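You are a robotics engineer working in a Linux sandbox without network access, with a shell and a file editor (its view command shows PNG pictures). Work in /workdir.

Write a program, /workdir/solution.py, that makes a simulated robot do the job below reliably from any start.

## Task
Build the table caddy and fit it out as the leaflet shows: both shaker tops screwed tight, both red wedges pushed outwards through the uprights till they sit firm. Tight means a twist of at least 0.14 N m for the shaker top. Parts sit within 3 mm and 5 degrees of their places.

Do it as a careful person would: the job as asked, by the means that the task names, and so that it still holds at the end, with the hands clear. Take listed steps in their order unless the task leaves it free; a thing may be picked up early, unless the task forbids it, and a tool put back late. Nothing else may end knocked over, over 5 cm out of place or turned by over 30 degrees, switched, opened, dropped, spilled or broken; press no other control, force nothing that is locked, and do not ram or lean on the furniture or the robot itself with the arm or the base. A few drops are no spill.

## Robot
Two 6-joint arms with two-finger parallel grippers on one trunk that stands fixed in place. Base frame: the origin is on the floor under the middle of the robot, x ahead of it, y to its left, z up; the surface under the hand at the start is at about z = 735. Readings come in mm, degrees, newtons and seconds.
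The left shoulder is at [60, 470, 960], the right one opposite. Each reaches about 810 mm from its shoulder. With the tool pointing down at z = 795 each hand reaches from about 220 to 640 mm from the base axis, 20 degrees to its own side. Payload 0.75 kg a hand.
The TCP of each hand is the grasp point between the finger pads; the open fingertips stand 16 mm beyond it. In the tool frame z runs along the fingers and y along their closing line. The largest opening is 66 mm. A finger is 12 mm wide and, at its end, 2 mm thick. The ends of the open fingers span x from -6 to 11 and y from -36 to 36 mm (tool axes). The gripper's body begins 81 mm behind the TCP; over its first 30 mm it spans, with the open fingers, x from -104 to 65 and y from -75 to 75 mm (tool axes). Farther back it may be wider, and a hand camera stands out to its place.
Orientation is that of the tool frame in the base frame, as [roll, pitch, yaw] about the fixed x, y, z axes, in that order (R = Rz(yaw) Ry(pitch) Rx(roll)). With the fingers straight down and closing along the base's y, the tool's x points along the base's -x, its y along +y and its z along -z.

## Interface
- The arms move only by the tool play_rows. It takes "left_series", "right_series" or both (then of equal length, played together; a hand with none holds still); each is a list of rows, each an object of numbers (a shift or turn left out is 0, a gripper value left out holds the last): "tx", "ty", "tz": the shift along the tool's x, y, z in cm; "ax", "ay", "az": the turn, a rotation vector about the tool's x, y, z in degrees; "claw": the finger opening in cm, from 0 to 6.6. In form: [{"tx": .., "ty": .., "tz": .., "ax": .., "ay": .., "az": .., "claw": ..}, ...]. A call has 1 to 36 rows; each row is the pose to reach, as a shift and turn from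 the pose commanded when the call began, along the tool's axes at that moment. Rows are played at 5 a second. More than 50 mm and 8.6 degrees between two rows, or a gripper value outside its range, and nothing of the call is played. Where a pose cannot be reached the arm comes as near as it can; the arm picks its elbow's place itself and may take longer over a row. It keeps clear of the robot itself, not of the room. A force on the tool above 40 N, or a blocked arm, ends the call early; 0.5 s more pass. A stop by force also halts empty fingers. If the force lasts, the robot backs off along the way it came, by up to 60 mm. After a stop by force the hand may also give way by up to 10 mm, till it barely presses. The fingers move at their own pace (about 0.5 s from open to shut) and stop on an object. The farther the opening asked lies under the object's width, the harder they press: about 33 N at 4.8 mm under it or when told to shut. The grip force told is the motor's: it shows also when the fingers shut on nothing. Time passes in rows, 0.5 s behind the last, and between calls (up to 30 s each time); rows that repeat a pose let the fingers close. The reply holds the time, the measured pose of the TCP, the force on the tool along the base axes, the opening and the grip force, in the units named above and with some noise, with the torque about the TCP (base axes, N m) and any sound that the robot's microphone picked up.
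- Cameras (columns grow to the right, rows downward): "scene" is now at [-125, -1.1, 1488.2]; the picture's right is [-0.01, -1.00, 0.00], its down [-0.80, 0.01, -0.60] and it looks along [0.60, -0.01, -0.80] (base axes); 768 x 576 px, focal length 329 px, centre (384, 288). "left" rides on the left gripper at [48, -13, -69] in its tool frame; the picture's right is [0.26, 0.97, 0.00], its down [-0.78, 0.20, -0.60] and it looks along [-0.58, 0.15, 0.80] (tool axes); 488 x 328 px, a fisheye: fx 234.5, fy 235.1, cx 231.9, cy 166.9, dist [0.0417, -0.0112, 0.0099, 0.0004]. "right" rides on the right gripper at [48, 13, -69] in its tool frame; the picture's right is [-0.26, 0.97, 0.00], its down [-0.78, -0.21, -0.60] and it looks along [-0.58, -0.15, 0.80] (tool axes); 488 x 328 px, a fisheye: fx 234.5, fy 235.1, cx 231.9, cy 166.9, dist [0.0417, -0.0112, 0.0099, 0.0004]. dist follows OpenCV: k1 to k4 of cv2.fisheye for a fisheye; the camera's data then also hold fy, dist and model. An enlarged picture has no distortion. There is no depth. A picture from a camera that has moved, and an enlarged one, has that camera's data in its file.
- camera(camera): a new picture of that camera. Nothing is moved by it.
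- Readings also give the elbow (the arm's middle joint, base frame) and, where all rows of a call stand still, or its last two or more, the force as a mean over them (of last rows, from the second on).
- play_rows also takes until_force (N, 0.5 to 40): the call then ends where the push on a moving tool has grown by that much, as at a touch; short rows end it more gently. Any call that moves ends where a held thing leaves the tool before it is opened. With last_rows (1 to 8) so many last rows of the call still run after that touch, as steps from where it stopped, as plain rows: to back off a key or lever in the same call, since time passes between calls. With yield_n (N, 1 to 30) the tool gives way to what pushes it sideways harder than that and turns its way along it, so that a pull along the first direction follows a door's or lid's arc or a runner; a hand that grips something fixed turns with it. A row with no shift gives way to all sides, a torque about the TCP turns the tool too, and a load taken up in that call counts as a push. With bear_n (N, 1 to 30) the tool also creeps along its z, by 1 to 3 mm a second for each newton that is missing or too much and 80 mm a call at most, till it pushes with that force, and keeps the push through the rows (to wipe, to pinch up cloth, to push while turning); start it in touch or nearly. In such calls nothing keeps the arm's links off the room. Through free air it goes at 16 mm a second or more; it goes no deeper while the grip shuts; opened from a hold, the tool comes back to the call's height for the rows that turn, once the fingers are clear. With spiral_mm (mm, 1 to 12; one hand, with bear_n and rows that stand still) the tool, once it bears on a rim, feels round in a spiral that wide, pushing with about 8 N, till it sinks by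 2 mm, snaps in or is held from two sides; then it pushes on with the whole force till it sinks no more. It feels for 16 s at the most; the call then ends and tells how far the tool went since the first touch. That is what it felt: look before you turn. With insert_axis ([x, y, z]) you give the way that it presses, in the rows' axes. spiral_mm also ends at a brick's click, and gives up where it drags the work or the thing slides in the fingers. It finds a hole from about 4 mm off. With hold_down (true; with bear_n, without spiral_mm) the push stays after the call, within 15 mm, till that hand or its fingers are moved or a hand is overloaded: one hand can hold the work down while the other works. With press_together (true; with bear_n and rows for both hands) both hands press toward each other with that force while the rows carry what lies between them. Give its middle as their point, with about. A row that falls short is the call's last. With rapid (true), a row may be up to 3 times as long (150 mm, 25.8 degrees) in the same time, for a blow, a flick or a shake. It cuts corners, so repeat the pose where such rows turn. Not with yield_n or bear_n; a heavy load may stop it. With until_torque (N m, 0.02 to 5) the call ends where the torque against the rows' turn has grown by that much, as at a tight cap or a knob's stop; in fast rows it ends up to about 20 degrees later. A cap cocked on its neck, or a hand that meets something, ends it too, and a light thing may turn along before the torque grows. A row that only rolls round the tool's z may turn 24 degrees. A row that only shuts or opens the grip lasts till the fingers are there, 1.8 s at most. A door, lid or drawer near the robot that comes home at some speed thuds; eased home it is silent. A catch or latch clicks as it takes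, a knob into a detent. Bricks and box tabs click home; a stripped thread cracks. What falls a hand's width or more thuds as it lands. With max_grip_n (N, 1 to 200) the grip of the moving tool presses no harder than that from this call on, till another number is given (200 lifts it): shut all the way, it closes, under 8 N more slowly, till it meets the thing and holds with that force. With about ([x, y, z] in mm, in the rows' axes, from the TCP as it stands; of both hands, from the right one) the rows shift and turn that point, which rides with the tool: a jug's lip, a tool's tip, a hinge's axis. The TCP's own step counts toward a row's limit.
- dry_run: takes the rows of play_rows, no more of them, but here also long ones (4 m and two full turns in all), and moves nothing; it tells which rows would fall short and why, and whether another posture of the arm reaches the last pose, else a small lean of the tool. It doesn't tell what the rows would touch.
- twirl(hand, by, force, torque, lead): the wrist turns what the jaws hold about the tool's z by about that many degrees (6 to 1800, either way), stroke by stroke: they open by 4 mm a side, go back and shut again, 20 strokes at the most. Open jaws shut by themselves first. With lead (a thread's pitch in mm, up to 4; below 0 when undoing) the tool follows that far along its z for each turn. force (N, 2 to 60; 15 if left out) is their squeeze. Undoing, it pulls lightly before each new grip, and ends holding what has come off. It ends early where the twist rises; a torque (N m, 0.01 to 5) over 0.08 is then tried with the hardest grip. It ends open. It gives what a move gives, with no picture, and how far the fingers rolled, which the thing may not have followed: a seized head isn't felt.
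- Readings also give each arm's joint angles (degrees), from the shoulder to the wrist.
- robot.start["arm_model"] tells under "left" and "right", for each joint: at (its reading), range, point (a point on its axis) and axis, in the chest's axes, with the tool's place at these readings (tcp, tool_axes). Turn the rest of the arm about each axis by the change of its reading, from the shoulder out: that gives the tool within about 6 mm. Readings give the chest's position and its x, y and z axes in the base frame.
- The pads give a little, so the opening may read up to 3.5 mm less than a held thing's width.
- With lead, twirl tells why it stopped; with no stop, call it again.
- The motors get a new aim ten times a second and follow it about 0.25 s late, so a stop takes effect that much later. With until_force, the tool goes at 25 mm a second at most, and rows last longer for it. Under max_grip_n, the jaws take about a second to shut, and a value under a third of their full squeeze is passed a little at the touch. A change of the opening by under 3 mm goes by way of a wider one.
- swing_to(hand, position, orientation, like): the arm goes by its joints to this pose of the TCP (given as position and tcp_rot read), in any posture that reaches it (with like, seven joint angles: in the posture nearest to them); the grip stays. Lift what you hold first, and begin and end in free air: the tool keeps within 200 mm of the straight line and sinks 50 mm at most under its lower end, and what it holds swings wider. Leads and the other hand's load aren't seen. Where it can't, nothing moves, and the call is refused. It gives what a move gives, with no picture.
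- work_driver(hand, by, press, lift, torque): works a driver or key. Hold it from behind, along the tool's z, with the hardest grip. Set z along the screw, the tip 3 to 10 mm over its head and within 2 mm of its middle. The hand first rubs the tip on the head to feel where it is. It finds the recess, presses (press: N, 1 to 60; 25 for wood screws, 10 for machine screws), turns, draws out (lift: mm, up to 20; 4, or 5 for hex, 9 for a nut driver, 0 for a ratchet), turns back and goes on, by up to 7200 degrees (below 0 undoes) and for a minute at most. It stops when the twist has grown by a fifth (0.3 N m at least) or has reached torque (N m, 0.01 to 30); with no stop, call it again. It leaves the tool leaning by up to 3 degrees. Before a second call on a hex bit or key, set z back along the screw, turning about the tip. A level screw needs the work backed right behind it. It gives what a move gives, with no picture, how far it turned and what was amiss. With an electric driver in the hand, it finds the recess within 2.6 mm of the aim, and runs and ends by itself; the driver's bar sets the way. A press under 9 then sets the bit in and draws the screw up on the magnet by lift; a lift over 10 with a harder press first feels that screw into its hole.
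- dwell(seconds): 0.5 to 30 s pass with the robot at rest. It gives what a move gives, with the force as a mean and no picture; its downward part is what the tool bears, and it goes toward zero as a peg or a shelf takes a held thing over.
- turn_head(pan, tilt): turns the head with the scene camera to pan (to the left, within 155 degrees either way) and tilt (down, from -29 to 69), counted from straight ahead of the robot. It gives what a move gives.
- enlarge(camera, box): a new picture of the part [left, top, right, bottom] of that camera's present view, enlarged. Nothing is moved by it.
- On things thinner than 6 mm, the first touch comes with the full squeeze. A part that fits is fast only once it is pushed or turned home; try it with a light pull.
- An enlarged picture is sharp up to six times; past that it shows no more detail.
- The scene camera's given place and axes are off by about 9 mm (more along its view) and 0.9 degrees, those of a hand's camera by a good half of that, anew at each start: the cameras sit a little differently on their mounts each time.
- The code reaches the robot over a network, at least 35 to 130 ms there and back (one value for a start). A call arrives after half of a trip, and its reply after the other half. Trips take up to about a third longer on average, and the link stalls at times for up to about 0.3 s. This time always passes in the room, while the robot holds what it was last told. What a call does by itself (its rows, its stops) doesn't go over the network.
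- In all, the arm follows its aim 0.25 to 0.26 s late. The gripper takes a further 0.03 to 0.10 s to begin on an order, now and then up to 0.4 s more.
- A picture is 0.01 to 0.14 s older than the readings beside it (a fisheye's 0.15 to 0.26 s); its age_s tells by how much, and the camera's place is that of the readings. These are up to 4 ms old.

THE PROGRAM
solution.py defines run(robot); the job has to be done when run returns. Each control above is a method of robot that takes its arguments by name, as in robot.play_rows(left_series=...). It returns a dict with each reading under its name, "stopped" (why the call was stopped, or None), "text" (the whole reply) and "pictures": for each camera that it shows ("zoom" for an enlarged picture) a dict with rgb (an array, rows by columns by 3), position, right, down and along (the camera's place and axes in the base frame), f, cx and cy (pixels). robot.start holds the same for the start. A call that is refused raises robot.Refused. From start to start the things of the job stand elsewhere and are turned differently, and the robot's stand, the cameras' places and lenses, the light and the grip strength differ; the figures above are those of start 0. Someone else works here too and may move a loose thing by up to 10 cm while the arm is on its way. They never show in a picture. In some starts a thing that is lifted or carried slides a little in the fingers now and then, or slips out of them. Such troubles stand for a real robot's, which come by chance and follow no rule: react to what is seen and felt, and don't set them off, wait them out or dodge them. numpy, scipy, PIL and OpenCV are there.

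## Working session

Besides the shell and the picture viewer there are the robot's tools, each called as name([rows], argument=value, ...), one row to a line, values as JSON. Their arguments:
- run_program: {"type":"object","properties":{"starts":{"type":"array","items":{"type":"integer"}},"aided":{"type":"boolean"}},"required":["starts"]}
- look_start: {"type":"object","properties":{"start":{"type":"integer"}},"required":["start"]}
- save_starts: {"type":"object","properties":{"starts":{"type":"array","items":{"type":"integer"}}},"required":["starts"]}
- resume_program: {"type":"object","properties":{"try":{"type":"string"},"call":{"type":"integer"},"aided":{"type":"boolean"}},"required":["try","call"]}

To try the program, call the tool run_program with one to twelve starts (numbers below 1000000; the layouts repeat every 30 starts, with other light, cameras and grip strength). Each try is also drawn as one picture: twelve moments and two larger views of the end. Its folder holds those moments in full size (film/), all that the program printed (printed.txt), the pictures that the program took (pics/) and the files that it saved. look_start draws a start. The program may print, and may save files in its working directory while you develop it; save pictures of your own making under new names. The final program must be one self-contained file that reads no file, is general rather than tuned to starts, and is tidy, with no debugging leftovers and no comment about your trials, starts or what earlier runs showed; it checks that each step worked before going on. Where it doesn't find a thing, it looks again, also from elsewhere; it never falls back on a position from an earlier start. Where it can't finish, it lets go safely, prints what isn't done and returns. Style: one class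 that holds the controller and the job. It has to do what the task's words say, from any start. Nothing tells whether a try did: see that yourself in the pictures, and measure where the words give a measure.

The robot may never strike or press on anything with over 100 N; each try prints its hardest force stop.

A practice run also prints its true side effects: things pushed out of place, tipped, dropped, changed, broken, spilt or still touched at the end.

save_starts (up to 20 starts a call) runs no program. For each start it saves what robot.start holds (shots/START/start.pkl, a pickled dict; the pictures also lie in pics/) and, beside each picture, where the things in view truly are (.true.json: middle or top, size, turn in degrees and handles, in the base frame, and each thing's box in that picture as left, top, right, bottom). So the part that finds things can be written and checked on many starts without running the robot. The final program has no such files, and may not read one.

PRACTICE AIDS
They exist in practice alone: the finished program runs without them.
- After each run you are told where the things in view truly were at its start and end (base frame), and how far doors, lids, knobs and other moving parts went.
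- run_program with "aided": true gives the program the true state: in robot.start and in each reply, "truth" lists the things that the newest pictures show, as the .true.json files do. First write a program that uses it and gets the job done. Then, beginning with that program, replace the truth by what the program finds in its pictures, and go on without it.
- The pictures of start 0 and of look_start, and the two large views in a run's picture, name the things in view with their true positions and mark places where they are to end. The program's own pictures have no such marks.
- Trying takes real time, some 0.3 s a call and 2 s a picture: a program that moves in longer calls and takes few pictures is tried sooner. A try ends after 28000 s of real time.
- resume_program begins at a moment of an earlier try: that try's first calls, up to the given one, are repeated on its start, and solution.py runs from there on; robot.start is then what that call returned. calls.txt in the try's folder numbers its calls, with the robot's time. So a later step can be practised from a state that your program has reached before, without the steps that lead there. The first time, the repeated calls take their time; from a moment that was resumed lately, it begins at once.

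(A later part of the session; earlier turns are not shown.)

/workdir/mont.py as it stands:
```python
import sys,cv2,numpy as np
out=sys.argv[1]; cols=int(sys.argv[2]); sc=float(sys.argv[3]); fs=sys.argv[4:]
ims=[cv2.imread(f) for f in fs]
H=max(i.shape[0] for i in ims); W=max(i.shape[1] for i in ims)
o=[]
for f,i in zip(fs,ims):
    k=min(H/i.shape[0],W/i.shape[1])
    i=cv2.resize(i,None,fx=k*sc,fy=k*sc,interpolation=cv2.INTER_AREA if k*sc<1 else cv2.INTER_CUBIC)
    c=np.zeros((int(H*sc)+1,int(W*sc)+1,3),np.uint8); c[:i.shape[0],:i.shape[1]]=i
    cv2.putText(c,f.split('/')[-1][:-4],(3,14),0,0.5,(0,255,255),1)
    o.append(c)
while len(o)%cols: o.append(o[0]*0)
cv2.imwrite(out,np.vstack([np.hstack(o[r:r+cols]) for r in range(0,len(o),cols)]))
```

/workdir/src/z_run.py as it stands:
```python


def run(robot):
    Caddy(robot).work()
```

```bash
cd /workdir && cat dev/spy.py dev/m0.py show.sh build.py && ls runs | tail -12
```

```text
# ================================================================ development harness
import time, pickle, traceback, os, io, sys
def _refs(): return {**{k:v for k,v in globals().items() if k.isupper() and isinstance(v,Record)},**{'S%d'%i:v for i,v in enumerate(STEPS)},**{k+'.shape':v.shape for k,v in globals().items() if k.isupper() and isinstance(v,Record) and hasattr(v,'shape')}}
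def freeze(s):
    ids={id(v):k for k,v in _refs().items()}; f=io.BytesIO()
    class P(pickle.Pickler):
        def persistent_id(p,o): return ids.get(id(o))
    d={k:v for k,v in vars(s).items() if k not in ('robot','troubles','reply','servo','states','t0','events')}
    d['lenses']={k:Record(focal=v.focal,centre=v.centre,bend=v.bend,size=v.size) for k,v in s.lenses.items()}
    P(f).dump(d); return f.getvalue()
def thaw(s,b):
    R=_refs()
    class U(pickle.Unpickler):
        def persistent_load(u,k): return R[k]
    vars(s).update(U(io.BytesIO(b)).load())
    for h,a in s.arms.items(): vars(a).update({**vars(new_arm(h)),**vars(a)})
    for t in s.things+s.missing: vars(t).update({**vars(new_thing(None)),**vars(t)})
np.set_printoptions(precision=2,suppress=True,linewidth=200)
KN={'caddy base':BASE,'pierced plate':PLATE,'handle bar':BAR,'dark upright':UPRIGHT,'lacquered holder':HOLDER,'red wedge':WEDGE,'spice shaker':SHAKER,'shaker top':TOP,'toothpick pot':POT}
ALLK={k.name:k for k in [*KN.values(),RACK,BENCH]}
U6=np.array([1,1,1,57.3,57.3,57.3])
class Counted:
    def __init__(s,r): s.r=r; s.n=0; s.start=r.start; s.Refused=r.Refused; s.truth=None; s.t=0; s.wall=0
    def __getattr__(s,k):
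        def f(**a):
            s.n+=1; t0=time.time(); r=getattr(s.r,k)(**a); s.wall+=time.time()-t0; s.t=r.get('t',s.t)
            if r.get('truth'): s.truth=r['truth']
            if r.get('stopped') or 'sound' in r['text'] or 'out of reach' in r['text']: s.spy.event(k,r['stopped'],'|',' '.join(l for l in r['text'].split('\n') if not l.startswith(('left_','right_','chest','head','t:')))[:400])
            return r
        return f
class Spy(Caddy):
    verbose=False
    def __init__(s,robot):
        super().__init__(Counted(robot)); s.t0=time.time(); s.servo=[]; os.makedirs('dbg',exist_ok=True); s.states={}; s.events=[]; s.robot.spy=s
    def log(s,*a): print('[%d %.0fs]'%(s.robot.n,s.robot.t),*a)
    def save(s): s.states[s.robot.n]=freeze(s)
    def restore(s,b):
        thaw(s,b)
        s.note(s.robot.dwell(seconds=0.5))
    def note(s,r):
        if 'left_position' in r: super().note(r)
    def measure(s,views,doubts,arm=None,wide=True):
        t0=time.time(); r=super().measure(views,doubts,arm,wide)
        s.log('measure',[v.camera[0] for v in views],'m%.2f n%d s%.1f %.1fs'%(r.match,r.count,r.surprise,time.time()-t0),'tool %s'%(twist_between(r.tool.start,r.tool.pose)*U6).round(1) if arm else '',
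              *['| %s m%.2f n%d %s'%(e.thing.kind.name,e.match,e.count,(twist_between(e.thing.pose,e.pose)*U6).round(1)) for e,(_,d) in zip(r.things,doubts) if d.shape[1] and e.count])
        ims=[]
        for v in views:
            im=v.rgb[:,:,::-1].copy()
            for g in r.sightings:
                if g.view is v and g.count:
                    for p,f in zip(project(v,local(g.camera.pose,apply(g.body.pose,g.points))),g.found): cv2.circle(im,(int(p[0]*16),int(p[1]*16)),12,(0,255,0) if f>0.5 else (255,0,255),-1,cv2.LINE_AA,4)
            ims.append(np.pad(im,((0,576-len(im)),(0,0),(0,0))))
        cv2.imwrite('dbg/%04d.jpg'%s.robot.n,np.hstack(ims),[1,85])
        return r
    def detect(s,t,*a,**k):
        r=super().detect(t,*a,**k); s.log('detect',t.kind.name,r and (centre_of(t).round(1),round(heading(t.pose),1),round(lean(t.pose)))); return r
    def lose(s,t): s.event('LOST',t.kind.name); super().lose(t)
    def event(s,*a): s.log('!!',*a); s.events.append('%d %s'%(s.robot.n,' '.join(map(str,a))[:70]))
    def set_opening(s,arm,o):
        super().set_opening(arm,o)
        if o<46 and o!=14: s.log('  grip',o,'w',arm.width,'F',s.reply[arm.hand+'_grasp_force'])
    def recover(s):
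        s.event(sys.exc_info()[1],[f.name for f in traceback.extract_tb(sys.exc_info()[2]) if f.name!='f'][2:]); s.truths(); super().recover()
    def enrol(s,t,st):
        r=super().enrol(t,st); s.log('enrol',st.name,r,np.round(misfit(t.kind,t.pose,s.base.pose@st.seat),1)); s.truths(t.kind.name.split()[-1]); return r
    def top_height(s,*a):
        h=super().top_height(*a); s.log('height %.1f'%h); s.truths('shaker'); return h
    def drive(s,arm,path,opening=None,free=True,forces=(0,0,0),**o):
        q0=arm.joints; p0=arm.push.copy(); super().drive(arm,path,opening,free,forces,**o)
        e=twist_between(s.tool(arm,path[-1]),s.tool(arm))*U6
        s.servo.append(dict(n=s.robot.n,h=arm.hand,q0=q0,path=path,q=arm.joints,push=p0,way=arm.way.copy(),free=free,load=arm.load and arm.load.kind.name,F=s.reply[arm.hand+'_ft_force'],T=s.reply[arm.hand+'_ft_torque']))
        if s.verbose or not free: s.log('  drive',arm.hand[0],len(path),'' if free else 'contact','err',e.round(1),'dq',np.degrees(arm.joints-path[-1]),'F',s.reply[arm.hand+'_ft_force'],'T',s.reply[arm.hand+'_ft_torque'],*(['oT',s.reply[s.other(arm).hand+'_ft_torque'][2]] if len(path)==1 else []),'w',arm.width)
    def truths(s,only=''):
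        T=s.robot.camera(camera='scene').get('truth') or []
        for t in T:
            if t['name']=='caddy base': s.tb=shift(*t['centre'][:2],t['foot_top_z'][0])@turn(Z,t['yaw']-180*(np.sin(np.radians(t['yaw']))>0))
        s.T=T
        if T and hasattr(s,'tb'): s.log('TRUTH base',s.tb[:3,3],round(heading(s.tb)),*['| %s %s z%s y%d t%s'%(t['name'].split()[-1],local(s.tb,t['centre'])[:2].round(1),t['foot_top_z'][0]-735,(t['yaw']-heading(s.tb)+180)%360-180,t['tilt']) for t in T if t['name']!='caddy base' and only in t['name'] and norm(local(s.tb,t['centre'])[:2])<140])
        if s.base.pose is not None: s.log('SEEN',*['| %s %s t%.1f'%(t.kind.name.split()[-1],local(s.base.pose,t.pose[:3,3]).round(1),lean(t.pose)) for t in s.things if t.seat is not None and only in t.kind.name])
    def verdict(s):
        s.truths(); out=[]
        for st in STEPS if s.T else []:
            want=s.tb@st.seat@shift(0,0,-5.7*(st.kind is TOP)); E=[]
            for t in s.T:
                if KN.get(t['name']) is st.kind:
                    p=shift(*t['centre'][:2],t['foot_top_z'][0])@turn(Z,t['yaw']); E.append((norm(p[:3,3]-want[:3,3]),max(misfit(st.kind,p,want)[1],t['tilt']),local(want,p[:3,3])[0]))
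            e=min(E,default=(-1,-1,0)); out.append(st.kind.name.split()[-1][:2]+('%.1f'%e[0] if st.kind is not WEDGE else '%+.1f(%.1f)'%(e[2],e[0]))+('/%.0f'%e[1] if e[1]>1.5 else ''))
        return ' '.join(out)
    def finish(s):
        v=s.verdict(); s.log('wall %.0f robot %.0f'%(time.time()-s.t0,s.robot.wall)); pickle.dump(dict(servo=s.servo,states=s.states),open('log.pkl','wb'))
        print('\n'*3+' '*2500); print('EVENTS',' ; '.join(s.events[:8])); print('END',next(s.duties(),['ok'])[0],v,'wall %.0f'%(time.time()-s.t0))
def traced(name):
    g=getattr(Spy,name)
    def f(s,*a,**k):
        s.save()
        s.log('>>',name,*[getattr(x,'hand',None) or getattr(x,'name',None) or x.kind.name for x in a if isinstance(x,Record) and (hasattr(x,'hand') or hasattr(x,'name') or hasattr(x,'kind'))])
        return g(s,*a,**k)
    setattr(Spy,name,f)
for _n in 'survey calibrate place_base pick set_aside set_down drag install fit_in release recover screw run_down tighten drive_wedge inspect find rub'.split(): traced(_n)
def run(robot):
    s=Spy(robot)
    try:
        if 'STATE' in globals(): s.restore(STATE)
        main(s)
    except Exception: print(traceback.format_exc())
    s.save(); s.finish()
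def main(s): s.work()
#!/bin/bash
# show.sh run from to [width]
awk -v a=$2 -v b=$3 '/^\[[0-9]+ /{n=substr($1,2)+0} n>=a&&n<=b' runs/$1/printed.txt | grep -v '^ *$' | sed 's/dq \[[^]]*\]//; s/-0\. /0 /g; s/\. / /g; s/\[ */[/g; s/ *\]/]/g; s/ [0-9.]*s tool/ T/; s/ [0-9]*s\]/]/'"; s/', '//g; s/'//g" | tr -s ' ' | cut -c1-${4:-170}
import sys,glob,pickle
# build.py final | build.py main_file [run_dir call]
src=''.join(open(f).read() for f in sorted(glob.glob('/workdir/src/[a-y]_*.py')))
if sys.argv[1]=='final': src+=open('/workdir/src/z_run.py').read()
else:
    src+=open('/workdir/dev/spy.py').read()+open(sys.argv[1]).read()
    if len(sys.argv)>2: src+='\nSTATE=%r\n'%pickle.load(open(f'/workdir/runs/{sys.argv[2]}/log.pkl','rb'))['states'][int(sys.argv[3])]
compile(src,'solution.py','exec'); open('/workdir/solution.py','w').write(src)
023_start0
024_start0
025_start0
026_start4
027_start0
028_start0
029_start1
029_start15
029_start18
029_start2
029_start3
029_start9
```

```bash
cd /workdir && cat dev/lib.py dev/ed.py; ls runs/029_start9 runs/029_start9/*/ | head -60
```

```text
import glob,pickle,sys,time
_src=''.join(open(_f).read() for _f in sorted(glob.glob('/workdir/src/[a-y]_*.py'))); open('/tmp/all.py','w').write(_src)
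exec(compile(_src,'/tmp/all.py','exec'))
np.set_printoptions(precision=2,suppress=True,linewidth=170)
def draw(sightings,view=None,scale=1,crop=None):
    view=view or sightings[0].view
    im=cv2.resize(view.rgb[:,:,::-1],None,fx=scale,fy=scale,interpolation=cv2.INTER_CUBIC).copy()
    allp=[]
    for s in sightings:
        if s.view is not view or len(s.points)<=5: continue
        px=(project(view,local(s.camera.pose,apply(s.body.pose,s.points)))+0.5)*scale-0.5
        allp.append(px)
        fo=getattr(s,'found',None)
        if fo is None or len(fo)!=len(px): fo=np.ones(len(px))
        for p,f in zip(px,fo):
            cv2.circle(im,(int(p[0]*16),int(p[1]*16)),12,(0,255,0) if f>0.5 else (255,0,255),-1,cv2.LINE_AA,4)
    if crop and allp:
        a=np.vstack(allp); lo=np.maximum(a.min(0)-crop,0).astype(int); hi=(a.max(0)+crop).astype(int)
        im=im[lo[1]:hi[1],lo[0]:hi[0]]
    return im
def grid(ims,cols,name='/workdir/pics/m.png'):
    H=max(i.shape[0] for i in ims); W=max(i.shape[1] for i in ims); o=[]
    for i in ims:
        c=np.zeros((H,W,3),np.uint8); c[:i.shape[0],:i.shape[1]]=i; o.append(c)
    while len(o)%cols: o.append(o[0]*0)
    cv2.imwrite(name,np.vstack([np.hstack(o[r:r+cols]) for r in range(0,len(o),cols)]))
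def tpose(t): return shift(t['centre'][0],t['centre'][1],t['foot_top_z'][0])@turn(Z,t['yaw'])
def fitdims(groups,makers,params,free,iters=4,sig=3.0,blurs=(1.2,0.8,0.7)):
    """groups: lists of sightings with .key ; makers[key](params)->shape. Gauss-Newton on dims with poses eliminated."""
    from scipy.spatial import cKDTree
    state=[]
    for g in groups:
        fr,n=link_frames(g)
        z=np.zeros(n)
        for f in fr:
            if f.doubt.shape[1] and f.carrier is None:
                D=f.pose@inverse(f.start); tw=np.r_[apply(D,f.pivot)-f.pivot,rotation_vector(D)]
                z[f.columns]=np.linalg.lstsq(f.doubt,tw,rcond=None)[0]
        state.append(z)
    p0=dict(params)
    for it in range(iters):
        sh={k:m(params) for k,m in makers.items()}
        dsh=[{k:m({**params,n:params[n]+1e-3}) for k,m in makers.items()} for n in free]
        H=np.eye(len(free))/sig**2; b=np.array([p0[n]-params[n] for n in free])/sig**2; ms=[]; Ks=[]
        for gi,g in enumerate(groups):
            fr,n=link_frames(g); set_frames(fr,state[gi])
            for s in g:
                if getattr(s,'key',None) in sh: s.shape=sh[s.key]
                choose_edges(s)
            g=[s for s in g if len(s.points)>5]
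            z,_=refine(g,fr,state[gi],blurs); state[gi]=z
            refine(g,fr,z,blurs[-1:]); set_frames(fr,z)
            A=np.zeros((n+len(free),)*2); A[:n,:n]=np.eye(n); c=np.r_[-z,np.zeros(len(free))]
            for s in g:
                px,nr,sl=linearise(s); rows=np.einsum('ni,nij->nj',nr,sl); J=np.zeros((len(px),len(free)))
                if getattr(s,'key',None) in sh:
                    eye=local(s.body.pose,s.camera.pose[:3,3])
                    def pts(x): return outline(Record(**{**vars(x),'pieces':[]}),eye)[0]
                    P=pts(s.shape); idx=cKDTree(P).query(s.points)[1]
                    for j,d in enumerate(dsh):
                        Q=pts(d[s.key])
                        if len(Q)!=len(P) or np.abs(Q-P).max()==0: continue
                        J[:,j]=((project(s.view,local(s.camera.pose,apply(s.body.pose,Q[idx])))-px)*nr).sum(1)*1e3
                R=np.c_[rows,J]; w=s.weights*s.found
                A+=(R.T*w)@R; c+=R.T@(w*s.misses); ms.append(s.match)
            K=np.linalg.solve(A[:n,:n],A[:n,n:]) if n else np.zeros((0,len(free)))
            H+=A[n:,n:]-A[n:,:n]@K; b+=c[n:]-K.T@c[:n]; Ks.append(K)
        d=np.linalg.solve(H,b)
        for nme,x in zip(free,d): params[nme]+=x
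        for gi,K in enumerate(Ks): state[gi]=state[gi]-K@d; set_frames(link_frames(groups[gi])[0],state[gi])
    sd=np.sqrt(np.diag(np.linalg.inv(H)))
    print('match %.2f'%np.mean(ms),' '.join('%s=%.2f(%.2f)'%(n,params[n],s) for n,s in zip(free,sd)))
def scatter(series,w=260,h=220):
    im=np.full((h,w,3),255,np.uint8); a=np.vstack([np.c_[x,y] for x,y in series]); lo=a.min(0)-1e-6; hi=a.max(0)+1e-6
    f=lambda x,y:(int(8+(x-lo[0])/(hi[0]-lo[0])*(w-16)),int(h-16-(y-lo[1])/(hi[1]-lo[1])*(h-30)))
    cv2.line(im,f(0,lo[1]),f(0,hi[1]),(200,)*3); cv2.line(im,f(lo[0],0),f(hi[0],0),(200,)*3); cv2.rectangle(im,(0,0),(w-1,h-1),(0,0,0))
    for k,(x,y) in enumerate(series):
        for p in zip(x,y): cv2.circle(im,f(*p),2,[(255,0,0),(0,160,0),(0,0,255),(200,0,200),(0,160,220),(0,0,0)][k%6],-1)
    cv2.putText(im,'x %.2f..%.2f y %.2f..%.2f'%(lo[0],hi[0],lo[1],hi[1]),(4,h-3),0,.4,(0,0,0))
    return im
import json
KN={'caddy base':BASE,'pierced plate':PLATE,'handle bar':BAR,'dark upright':UPRIGHT,'lacquered holder':HOLDER,'red wedge':WEDGE,'spice shaker':SHAKER,'shaker top':TOP,'toothpick pot':POT}
def layout(n):
    import re
    blk=open('/workdir/tab.txt').read().split('== ')[1:]
    b=[x for x in blk if int(x.split()[0])==n][0]; out=[]
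    for l in b.split('\n')[1:]:
        m=re.match(r'\s+([a-z ]+?)\s+(\[.*?\]) (\[.*?\]) (\S+) (\S+) (\[.*?\])',l)
        if m and m[1] in KN: c=eval(m[2]); out.append(new_thing(KN[m[1]],shift(c[0],c[1],eval(m[6])[0])@turn(Z,float(m[4]))))
    return out
def stage(c,n):
    c.things=layout(n); p=c.all_of(PLATE)[0].pose
    rack=new_thing(RACK,shift(p[0,3]+55,p[1,3]-550,TABLE)@turn(Z,-90)); c.things.append(rack)
    c.table.pose=rack.pose@turn(Z,90)@shift(40,250,0); c.fixtures+=[(BACK_OF_TABLE,c.table.pose),(BATTENS,p)]
    for a in c.arms.values():
        a.joints=c.solve(a,shift(300,700*SIDE[a.hand],1080)@DOWN); s=SIDE[a.hand]
        a.mount=camera_pose(dict(right=[0.26*s,.97,0],down=[-.78,.2*s,-.6],along=[-.58,.15*s,.8],position=[48,-13*s,-69]))
    c.scene=camera_pose(dict(right=[0,-1,0],down=[-.743,0,-.669],along=[.669,0,-.743],position=[-121,0,1494]))
    c.base,=c.all_of(BASE); c.missing=[]; c.surveyed=True
    for a in c.arms.values(): a.fixes=[0]*7
    return c
_spy=open('/workdir/dev/spy.py').read(); exec(_spy[:_spy.index("np.set_printoptions")])
class Off(Caddy):
    def __init__(s): super().__init__(Record(Refused=KeyboardInterrupt,start=None))
    def note(s,r): pass
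def state(run,n,s=None):
    s=s or Off(); S=pickle.load(open(f'/workdir/runs/{run}/log.pkl','rb'))['states']; thaw(s,S[max(k for k in S if k<=n)]); return s
def sub(p,*pairs):
    p='/workdir/src/'+p+'.py' if '/' not in p else p
    s=open(p).read()
    for a,b in pairs:
        assert a in s,(p,a); s=s.replace(a,b)
    open(p,'w').write(s)
def cut(p,a,b,new):
    p='/workdir/src/'+p+'.py' if '/' not in p else p
    s=open(p).read(); i=s.index(a); j=s.index(b,i+1) if b else len(s); open(p,'w').write(s[:i]+new+s[j:])
runs/029_start9:
calls.txt
dbg
film
film.png
log.pkl
pics
printed.txt
solution.py

runs/029_start9/dbg/:
0010.jpg
0011.jpg
0012.jpg
0018.jpg
0019.jpg
0025.jpg
0026.jpg
0037.jpg
0038.jpg
0039.jpg
0045.jpg
0046.jpg
0052.jpg
0053.jpg
0064.jpg
0065.jpg
0071.jpg
0072.jpg
0078.jpg
0079.jpg
0090.jpg
0091.jpg
0092.jpg
0098.jpg
0099.jpg
0105.jpg
0106.jpg
0117.jpg
0118.jpg
0124.jpg
0125.jpg
0131.jpg
0132.jpg
0143.jpg
0144.jpg
0145.jpg
0151.jpg
0152.jpg
0158.jpg
0159.jpg

runs/029_start9/film/:
00_0s.png
01_7s.png
02_14s.png
03_20s.png
04_28s.png
05_33s.png
06_41s.png
```

```bash
cd /workdir && ./show.sh 029_start9 0 27; ls runs/029_start9/pics | head -20; python3 mont.py pics/m.png 3 0.6 runs/029_start9/dbg/001[0-2].jpg runs/029_start9/dbg/001[89].jpg runs/029_start9/dbg/0025.jpg
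```

```text
[0] >> survey
[10] measure [s] m0.56 n132 s1.4 0.1s | rack m0.56 n132 [0.8 -2.6 0 0 -0.1 -1.1]
[10] measure [s] m0.40 n133 s1.5 0.0s | rack m0.40 n133 [0.2 1 0.1 -0.1 -0.1 -0.2]
[10] measure [s] m0.57 n132 s0.6 0.0s | rack m0.57 n132 [0.3 0.1 0 0 0 -0.7]
[11] measure [s] m0.25 n94 s0.6 0.1s | rack m0.25 n94 [-1.1 -0.9 0 0 0 -0.4]
[11] measure [s] m0.25 n95 s2.2 0.0s | rack m0.25 n95 [0.3 2.6 0 0 0 2.6]
[12] measure [s] m0.61 n133 s2.7 0.1s | rack m0.61 n133 [-0.9 0.4 0 0 0.1 -2.9]
[12] detect rack False
[18] measure [s] m0.58 n132 s0.5 0.1s | rack m0.58 n132 [0.5 -0.3 0 0 0 -0.3]
[18] measure [s] m0.41 n133 s1.6 0.0s | rack m0.41 n133 [0.2 1.3 0 0 -0.2 -0.1]
[18] measure [s] m0.58 n132 s0.5 0.0s | rack m0.58 n132 [0.4 -0.5 0 0 0 -0.3]
[19] measure [s] m0.36 n70 s1.9 0.1s | rack m0.36 n70 [1.5 2.9 0 0 0 2]
[19] measure [s] m0.26 n94 s1.1 0.0s | rack m0.26 n94 [-1.4 2.6 0 0 0 0.5]
[19] detect rack False
[25] measure [s] m0.57 n132 s1.8 0.1s | rack m0.57 n132 [0.3 -1.6 0.1 0 -0.2 -0.6]
[25] measure [s] m0.43 n132 s1.8 0.0s | rack m0.43 n132 [-0.3 0.2 0.1 -0.1 -0.2 -0.1]
[25] measure [s] m0.56 n132 s1.7 0.0s | rack m0.56 n132 [0.3 0.2 0.1 0 -0.2 -0.1]
[26] measure [s] m0.67 n101 s2.3 0.1s | rack m0.67 n101 [-0.1 -1.8 0 0 0.1 -2.7]
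[26] detect rack False
finding the parts: the rack of the uprights is not in sight
[26] >> recover
[26] !! the rack of the uprights is not in sight []
[27] TRUTH base [522 -65 735.] -93
[27] >> survey
000_left.json
000_left.png
000_right.json
000_right.png
000_scene.json
000_scene.png
001_left.json
001_left.png
002_right.json
002_right.png
007_scene.json
007_scene.png
008_zoom.json
008_zoom.png
009_zoom.json
009_zoom.png
010_zoom.json
010_zoom.png
011_zoom.json
011_zoom.png
```

View /workdir/pics/m.png

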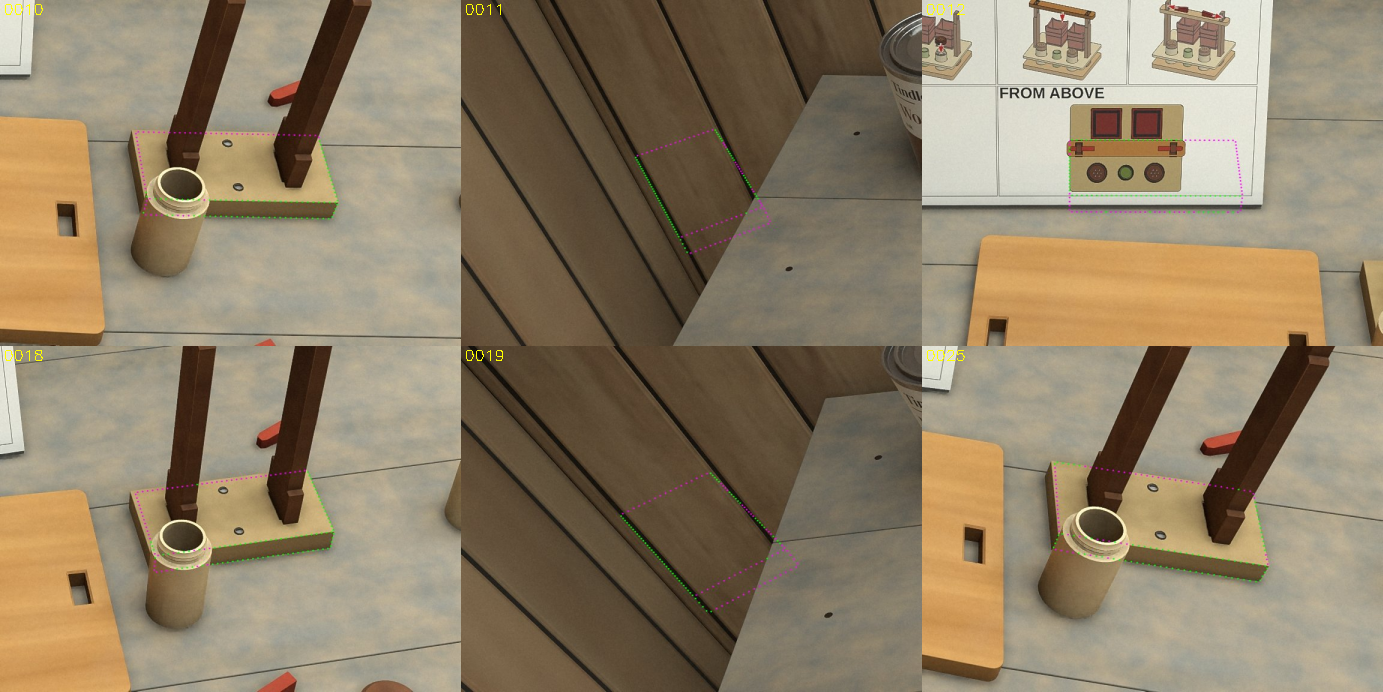

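```bash
cd /workdir && ./show.sh 029_start2 100 215 210 | grep -v "measure \[s, s, s\]\|measure \[sss\]" | head -110
```

```text
[102] measure [sl] m0.95 n523 s5.0 T [0.2 0 0.8 0.2 0.1 0] | base m0.94 n437 [3.3 0.7 -0.4 0.1 0.4 1]
[102] >> drag
[106] measure [sr] m0.94 n507 s4.1 T [-0.3 -0.3 0.4 0.1 0.1 0] | base m0.94 n466 [-0.1 0 -0.3 0 0.4 0]
[112] drive r 6 contact err [-5.4 -2.6 -4.4 -0.9 0.9 0.2] F [-11.5, -10.8, 9.1] T [0.15, -0.01, 0.04] w 20.2
drawing the base near: the fingers dont get round the base
[112] >> recover
[112] !! the fingers dont get round the base [dragtake_holdreach]
[113] TRUTH base [423 4 735.] -67
[113] SEEN
[113] >> release right
[114] grip 26.2 w 25.6 F 0.1
[116] >> place_base
[123] measure [s] m0.44 n172 s2.5 0.1s | shaker m0.44 n172 [-7.4 1.4 0 0 0 0]
[123] measure [s] m0.43 n172 s0.3 0.0s | shaker m0.43 n172 [-0.5 0.4 0 0 0 0]
[123] detect shaker False
[123] >> drag
[126] measure [sr] m0.93 n500 s4.2 T [-0.5 -0.1 0.2 0.1 0.1 0] | base m0.93 n456 [-0.1 0 -0.4 0 0.3 0]
[128] drive r 6 contact err [-2.4 -0.2 -3.8 0 0.2 0.1] F [-3.5, -1.5, 1.0] T [0.04, -0.12, 0.03] w 21.4
[129] grip 0 w 13.4 F 33.4
[130] drive r 6 contact err [2.7 -2.1 -0.5 -0.1 -0.1 -0.3] F [8.3, 7.2, -4.9] T [-0.12, -0.01, 0.01] w 13.4
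[130] >> release right
[131] grip 20.8 w 20.5 F 0.0
[134] measure [sr] m0.92 n488 s3.9 T [0.4 -0.1 0.3 0 0.1 0] | base m0.91 n464 [0 1 -0.3 0 0.3 0.1]
[134] >> install left upright
[142] measure [s] m0.45 n172 s2.1 0.1s | shaker m0.45 n172 [-6 1.3 0 0 0 0]
[142] measure [s] m0.43 n172 s0.4 0.0s | shaker m0.43 n172 [-0.3 0.4 0 0 0 0]
[142] detect shaker False
[142] >> pick upright
[145] measure [sr] m0.86 n255 s2.0 T [0 0.7 -0.1 0.2 0 0.1] | upright m0.86 n255 [-0.2 -0.5 -0.5 -0.1 0.1 0.3]
[148] drive r 6 contact err [0.5 1.5 0.7 0.2 0 -0.3] F [-4.0, -2.6, 0.7] T [-0.08, 0.13, -0.11] w 29.4
[149] grip 0 w 10.9 F 32.8
[152] measure [sr] m0.81 n178 s3.8 T [1 -0.3 0.8 0.1 -0.1 -0.1] | upright m0.81 n178 [0.8 0.5 -0.8 -0.4 0.6 0.3]
[155] measure [sr] m0.90 n388 s2.3 T [0.2 -0.4 0.5 -0.1 -0.1 0] | upright m0.65 n71 [2 0 1.1 0.2 -0.7 -0.6] | base m0.95 n317 [0.3 -0.3 -0.1 0 0.1 0]
[155] measure [sr] m0.87 n400 s2.3 T [0.3 -0.4 0.4 -0.1 -0.1 -0.1] | upright m0.57 n82 [3.3 0.5 -1.1 0.3 -1.1 -1] | base m0.95 n317 [0.3 -0.3 -0.1 0 0.1 0]
[155] measure [sr] m0.86 n410 s3.1 T [0.5 -1 0.2 -0.1 -0.1 -0.1] | upright m0.52 n92 [7.3 0.9 -10.5 0.4 -1.8 0.6] | base m0.96 n318 [0.4 -0.4 -0.1 -0.1 0.1 0]
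[155] >> fit_in right left upright
[162] measure [sr] m0.85 n344 s1.3 T [0.1 0 -0.1 0 0 0] | upright m0.61 n76 [0.9 0.7 -1.2 0.2 -0.2 -0.2] | base m0.92 n267 [0 0.1 0 -0.1 0.1 0]
[162] measure [sr] m0.85 n344 s1.2 T [0.1 0 -0.1 0 0 0] | upright m0.61 n76 [0.9 0.7 -1.2 0.2 -0.2 -0.1] | base m0.92 n267 [0 0.1 0 -0.1 0.1 0]
[162] measure [sr] m0.82 n351 s2.6 T [0.4 -0.6 -0.3 0 0 0] | upright m0.50 n85 [5.7 1.5 -11.5 0.5 -1.2 0.9] | base m0.92 n266 [0 -0.1 0 -0.1 0.1 -0.1]
left upright: the upright is not seen in the fingers
[162] >> recover
[162] !! the upright is not seen in the fingers [fit_insight_load]
[163] TRUTH base [416 3 735.] -70 | upright [-106.6 -0.6] z19.0 y0 t0
[163] SEEN
[163] >> set_down right
[166] measure [sr] m0.83 n183 s0.9 T [-0.3 0 -0.2 0.1 0 0] | upright m0.83 n183 [0.6 0.6 -0.8 0.3 -0.3 -0.1]
[167] drive r 7 contact err [0.8 -0.4 2.1 0 -0.1 0.2] F [0.4, -0.8, 2.2] T [-0.09, 0.15, -0.11] w 10.9
[167] >> release right
[168] grip 29.6 w 30.1 F 0.1
[171] measure [sr] m0.89 n259 s1.5 T [0.2 0.3 0.1 0.1 0 0] | upright m0.89 n259 [-0.7 0.4 0.2 0 0.1 0.1]
[173] measure [s] m0.92 n368 s4.9 0.1s | base m0.92 n368 [-0.5 0.4 -0.3 0 0.5 0]
[173] >> install left upright
[180] measure [s] m0.43 n172 s2.5 0.1s | shaker m0.43 n172 [-7.2 1.6 0 0 0 0]
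[180] measure [s] m0.44 n172 s0.3 0.0s | shaker m0.44 n172 [-0.2 0.5 0 0 0 0]
[181] measure [s] m0.41 n171 s0.8 0.1s | shaker m0.41 n171 [-1.6 0 0 0.1 0 0]
[181] detect shaker False
[181] >> pick upright
[184] measure [sr] m0.87 n255 s1.6 T [0 0.2 0 0.2 0.1 0] | upright m0.87 n255 [0 0 0 0 0 -0.]
[186] drive r 6 contact err [-0.1 -1.5 0.2 0.1 0 -0.2] F [-4.2, -1.4, 0.8] T [-0.05, 0.14, -0.09] w 30.1
[187] grip 0 w 10.9 F 33.3
[190] measure [sr] m0.81 n177 s1.7 T [0 -0.1 -0.1 0 0 0] | upright m0.81 n177 [1.7 0.2 -0.9 0.5 0 0]
[193] measure [sr] m0.89 n398 s2.4 T [0.2 -0.4 0.4 -0.1 -0.1 -0.1] | upright m0.62 n76 [1.5 -0.7 -1.7 -0.1 -0.4 -0.1] | base m0.95 n322 [0.5 -0.5 -0.1 -0.1 0.1 0]
[193] measure [sr] m0.86 n415 s4.3 T [0.6 -1.5 -0.2 0 -0.1 0] | upright m0.50 n94 [9.5 1.2 -11.1 0.7 -2.4 -0.4] | base m0.96 n321 [0.5 -0.6 0 -0.1 0.1 0]
[193] measure [sr] m0.87 n414 s3.7 T [0.6 -1.4 -0.2 -0.1 -0.1 0] | upright m0.56 n93 [6.9 0.4 -11.5 0.4 -1.7 0.2] | base m0.96 n321 [0.5 -0.6 0 -0.1 0.1 0]
[193] >> fit_in right left upright
[196] measure [sr] m0.85 n340 s1.1 T [0.1 0.1 0 0 0 0] | upright m0.56 n74 [0.4 0.3 -0.5 0.1 -0.2 -0.4] | base m0.93 n265 [0 0.2 0 0 0.1 0]
[196] measure [sr] m0.83 n328 s2.7 T [0 0.3 0.2 0 0 -0.1] | upright m0.46 n71 [-3 0.6 -8.8 0.3 0.2 -2.7] | base m0.93 n256 [0.1 0.1 -0.1 0 0.1 -0.1]
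[196] measure [sr] m0.85 n348 s2.4 T [0.4 -0.6 -0.5 0 0 0] | upright m0.55 n82 [5.4 1.6 -9.5 0.6 -1.4 -0.4] | base m0.94 n265 [0 0 0 -0.1 0.1 -0.1]
left upright: the upright is not seen in the fingers
[196] >> recover
[196] !! the upright is not seen in the fingers [fit_insight_load]
[197] TRUTH base [416 3 735.] -70 | upright [-107.6 -0.2] z23.0 y0 t0
[197] SEEN
[197] >> set_down right
[200] measure [sr] m0.81 n179 s1.6 T [0.6 -0.2 0.5 0.1 -0.1 0] | upright m0.81 n179 [0.4 0.1 0.7 0.1 0.1 0]
[201] drive r 7 contact err [8.6 0 12.7 0.5 -1.8 0.5] F [1.5, -0.1, 14.2] T [-0.21, 0.2, -0.05] w 10.9
[201] >> release right
[202] grip 29.6 w 30.1 F 0.1
[205] measure [sr] m0.33 n245 s2.2 T [-0.1 0.2 -0.1 -0.1 0.1 0] | upright m0.33 n245 [4.7 -1.6 0.9 0.3 -0.1 0]
[205] measure [sr] m0.33 n233 s1.6 T [0.1 -0.5 0.3 -0.1 0 0] | upright m0.33 n233 [5.3 -2 -1.2 0.4 0.7 -0.2]
[207] measure [s] m0.91 n368 s4.9 0.2s | base m0.91 n368 [-0.5 0.5 -0.3 0 0.5 0]
[207] >> install left upright
[211] measure [s] m0.15 n221 s2.1 0.1s | upright m0.15 n221 [4.8 -2.5 0.7 -0.3 -0.3 -0.1]
[211] measure [s] m0.15 n227 s2.2 0.1s | upright m0.15 n227 [9.5 6.7 1.6 -0.8 2.1 1.3]
[211] !! LOST upright
[214] detect upright False
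[214] >> find upright
[214] detect upright False
[215] measure [s] m0.24 n228 s2.5 0.1s | upright m0.24 n228 [7.9 6.6 3.1 -1.2 2 0.5]
[215] measure [s] m0.19 n200 s2.0 0.1s | upright m0.19 n200 [-12.1 1.5 -2.1 -1.4 -0.4 -0.1]
```

```bash
cd /workdir && python3 mont.py pics/m.png 1 1.0 runs/029_start2/dbg/0162.jpg runs/029_start2/dbg/0142.jpg; ./show.sh 029_start2 0 60 150 | grep -v "measure" | head -40
```

```text
[0] >> survey
[10] detect rack (array([515.9, -263.3, 743.8]), np.float64(-89.7), 0)
[12] detect holder (array([290.1, 240.2, 790.8]), np.float64(2.0), 0)
[13] detect holder False
[14] detect pierced plate (array([466.7, 283.7, 746.9]), np.float64(-90.3), 1)
[15] detect base (array([453.8, -18.8, 742.5]), np.float64(-11.6), 1)
[16] detect holder False
[20] detect holder (array([306.1, 440.4, 791.2]), np.float64(78.8), 1)
[21] detect handle bar (array([231.9, -50.8, 742.2]), np.float64(92.6), 0)
[22] detect shaker (array([347.4, -341.7, 772]), np.float64(-120.7), 0)
[22] detect shaker False
[23] detect toothpick pot (array([330.5, -251.2, 766]), np.float64(11.4), 0)
[24] detect shaker top (array([259.4, -477 , 742.8]), np.float64(14.6), 0)
[25] detect shaker top (array([496.4, -456 , 742.7]), np.float64(166.8), 0)
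[26] detect wedge (array([536.7, -394.1, 743.2]), np.float64(152.4), 0)
[27] detect wedge (array([347.9, -449.1, 743.2]), np.float64(-71.6), 0)
[28] detect shaker False
[28] >> calibrate left
[32] grip 40 w 39.4 F 0.1
```

View /workdir/pics/m.png

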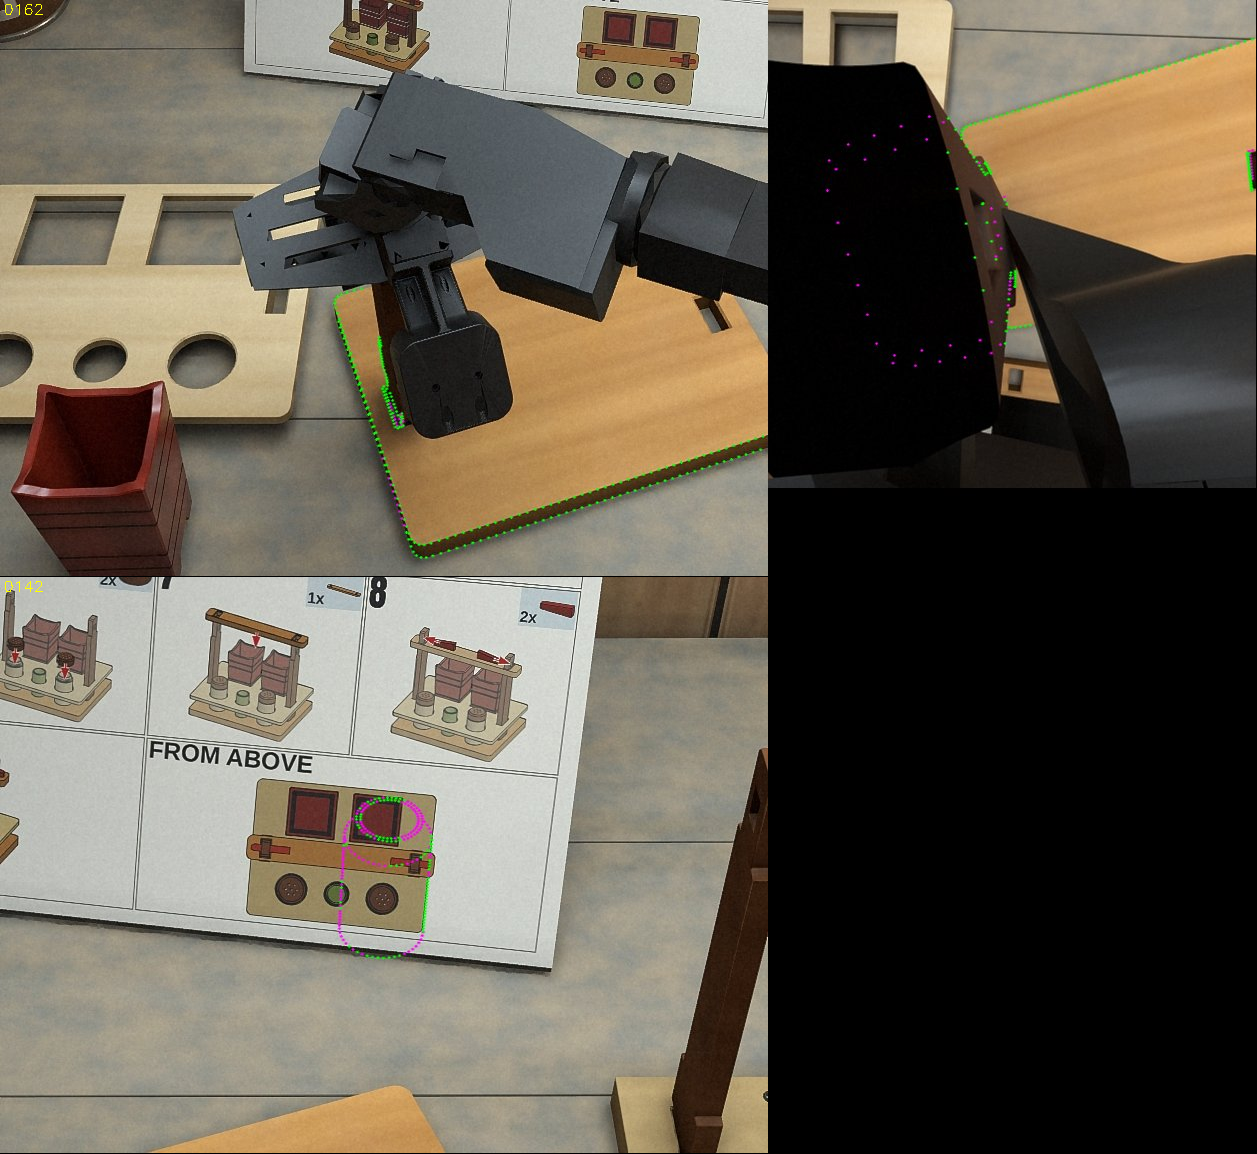

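```bash
cd /workdir && ./show.sh 029_start3 150 212 330 | grep -v "measure \[s, s, s\]\|measure \[sss\]" | head -50; grep -A14 "^== 2 *$\|^== 2 " tab.txt | grep -i "shaker " | cut -c1-100; grep -n "self\b.*collid\|HAND_BEADS" dev/src_v1/*.py | cut -c1-170
```

```text
[152] measure [sr] m0.96 n549 s1.4 T [-0.1 0 0.2 0 0 0] | base m0.96 n534 [0.1 0 0 0 -0.1 0]
[158] drive r 6 contact err [-3.5 -2.8 -3.8 -0.5 0.6 0] F [-2.5, -3.1, 1.7] T [-0.11, 0.06, 0.0] w 21.2
drawing the base near: the fingers dont get round the base
[158] >> recover
[158] !! the fingers dont get round the base [dragtake_holdreach]
[159] TRUTH base [526 -109 735.] -167
[159] SEEN
[159] >> release right
[160] grip 27.2 w 27.2 F 0.0
[162] >> place_base
[165] >> drag
[168] measure [sr] m0.96 n531 s1.4 T [0 0.2 0.3 -0.1 0 0] | base m0.95 n516 [0 0 0 0 -0.1 0]
[174] drive r 6 contact err [0.1 -1 -0.3 0 0 0.1] F [0.4, -0.3, 2.7] T [-0.15, 0.04, 0.05] w 21.2
[175] grip 0 w 13.6 F 23.9
[176] drive r 19 contact err [6.1 -6.6 -0.2 -0.2 0.1 -4.1] F [-0.8, -5.9, 3.1] T [0.13, -0.06, -0.35] w 17.2
[176] >> release right
[177] grip 23.2 w 22.6 F 0.0
[180] measure [sr] m0.22 n505 s2.3 T [-0.1 -0.2 -0.2 -0.1 0 0] | base m0.22 n505 [8.1 0.1 0 0 0 -2.9]
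[180] measure [sr] m0.93 n483 s3.4 T [0.3 0.3 -0.2 -0.1 0 0] | base m0.93 n483 [29.2 -8.5 0.1 0.1 -0.1 -14.9]
[180] >> drag
[184] measure [sr] m0.93 n588 s1.7 T [0.1 -0.2 0.3 0.1 0.1 0] | base m0.91 n486 [-0.1 -0.2 0.1 0.1 -0.1 0]
[186] drive r 6 contact err [-1.5 -1.2 -0.4 -0.2 0.2 -0.2] F [-2.7, -2.9, 1.7] T [-0.05, 0.14, -0.02] w 21.0
[187] grip 0 w 13.6 F 24.1
[188] drive r 7 contact err [4.3 -7.8 0.2 -0.3 0.1 -3.4] F [-2.5, -4.5, 3.0] T [-0.03, 0.09, -0.34] w 15.2
[188] >> release right
[189] !! play_rows None | right hand out of reach, approached as far as the arm can: row 1 (row 1: the arm cant take that pose from this posture; short by 0.0 mm and 4.0 degrees) right joints allow a turn about the tools z of: [120.0, -230.0]
drawing the base near: the right arm stopped: out of reach
[189] >> recover
[189] !! the right arm stopped: out of reach [dragreleaseset_openingset_openingplay]
[190] TRUTH base [425 -84 735.] -111
[190] SEEN
[192] >> place_base
[196] measure [s] m0.26 n338 s4.7 0.3s | base m0.26 n338 [6.4 -3.3 0.1 0 0 -2.6]
[196] measure [s] m0.97 n336 s4.5 0.2s | base m0.97 n336 [15.7 -6.3 0.1 0 -0.1 -7.7]
[196] >> drag
[199] measure [sr] m0.96 n571 s1.5 T [0.1 0 0.4 0 0.1 0] | base m0.96 n471 [0 -0.1 0 0.1 -0.1 0]
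[202] drive r 6 contact err [0 1.9 -0.8 0.2 -0.3 -0.1] F [-1.3, -1.1, 2.3] T [-0.05, 0.12, -0.03] w 20.8
[203] grip 0 w 13.6 F 24.4
[204] drive r 5 contact err [6.1 -6.2 -0.1 -0.3 0.1 -3.9] F [-3.6, -5.6, 4.3] T [0.19, -0.06, -0.43] w 14.0
[204] >> release right
[205] !! play_rows None | right hand out of reach, approached as far as the arm can: row 1 (row 1: the arm cant take that pose from this posture; short by 0.0 mm and 4.0 degrees) right joints allow a turn about the tools z of: [120.0, -230.0]
drawing the base near: the right arm stopped: out of reach
[205] >> recover
[205] !! the right arm stopped: out of reach [dragreleaseset_openingset_openingplay]
[206] TRUTH base [421 -78 735.] -108
[206] SEEN
[208] >> place_base
[212] measure [s] m0.96 n337 s6.4 0.1s | base m0.96 n337 [9.5 -2.3 0.1 0.1 -0.1 -3.5]
[212] >> drag
    shaker top         [259.0, -461.0, 743.0] [43.0, 43.0, 16.0] 41.0 0 [735.0, 751.0] 
    shaker top         [498.0, -441.0, 743.0] [43.0, 43.0, 16.0] 27.0 0 [735.0, 751.0] 
    spice shaker       [346.0, -327.0, 772.0] [42.0, 42.0, 74.0] -36.0 0 [735.0, 809.0] 
    spice shaker       [616.0, -321.0, 772.0] [42.0, 42.0, 74.0] 138.0 0 [735.0, 809.0] 
dev/src_v1/d_arm.py:128:HAND_BEADS = {hand: np.vstack([*[bead_line((x, -65, -88), (x, 65, -88), 18, 8) for x in (-13, 15)],
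dev/src_v1/d_arm.py:163:    return np.concatenate(fingers, 1), carried(tools, HAND_BEADS[hand])
dev/src_v1/d_arm.py:194:    beads = np.concatenate([carried(chain[-1], HAND_BEADS[hand]), carried(chain[3], FOREARM_BEADS)], 1)
```

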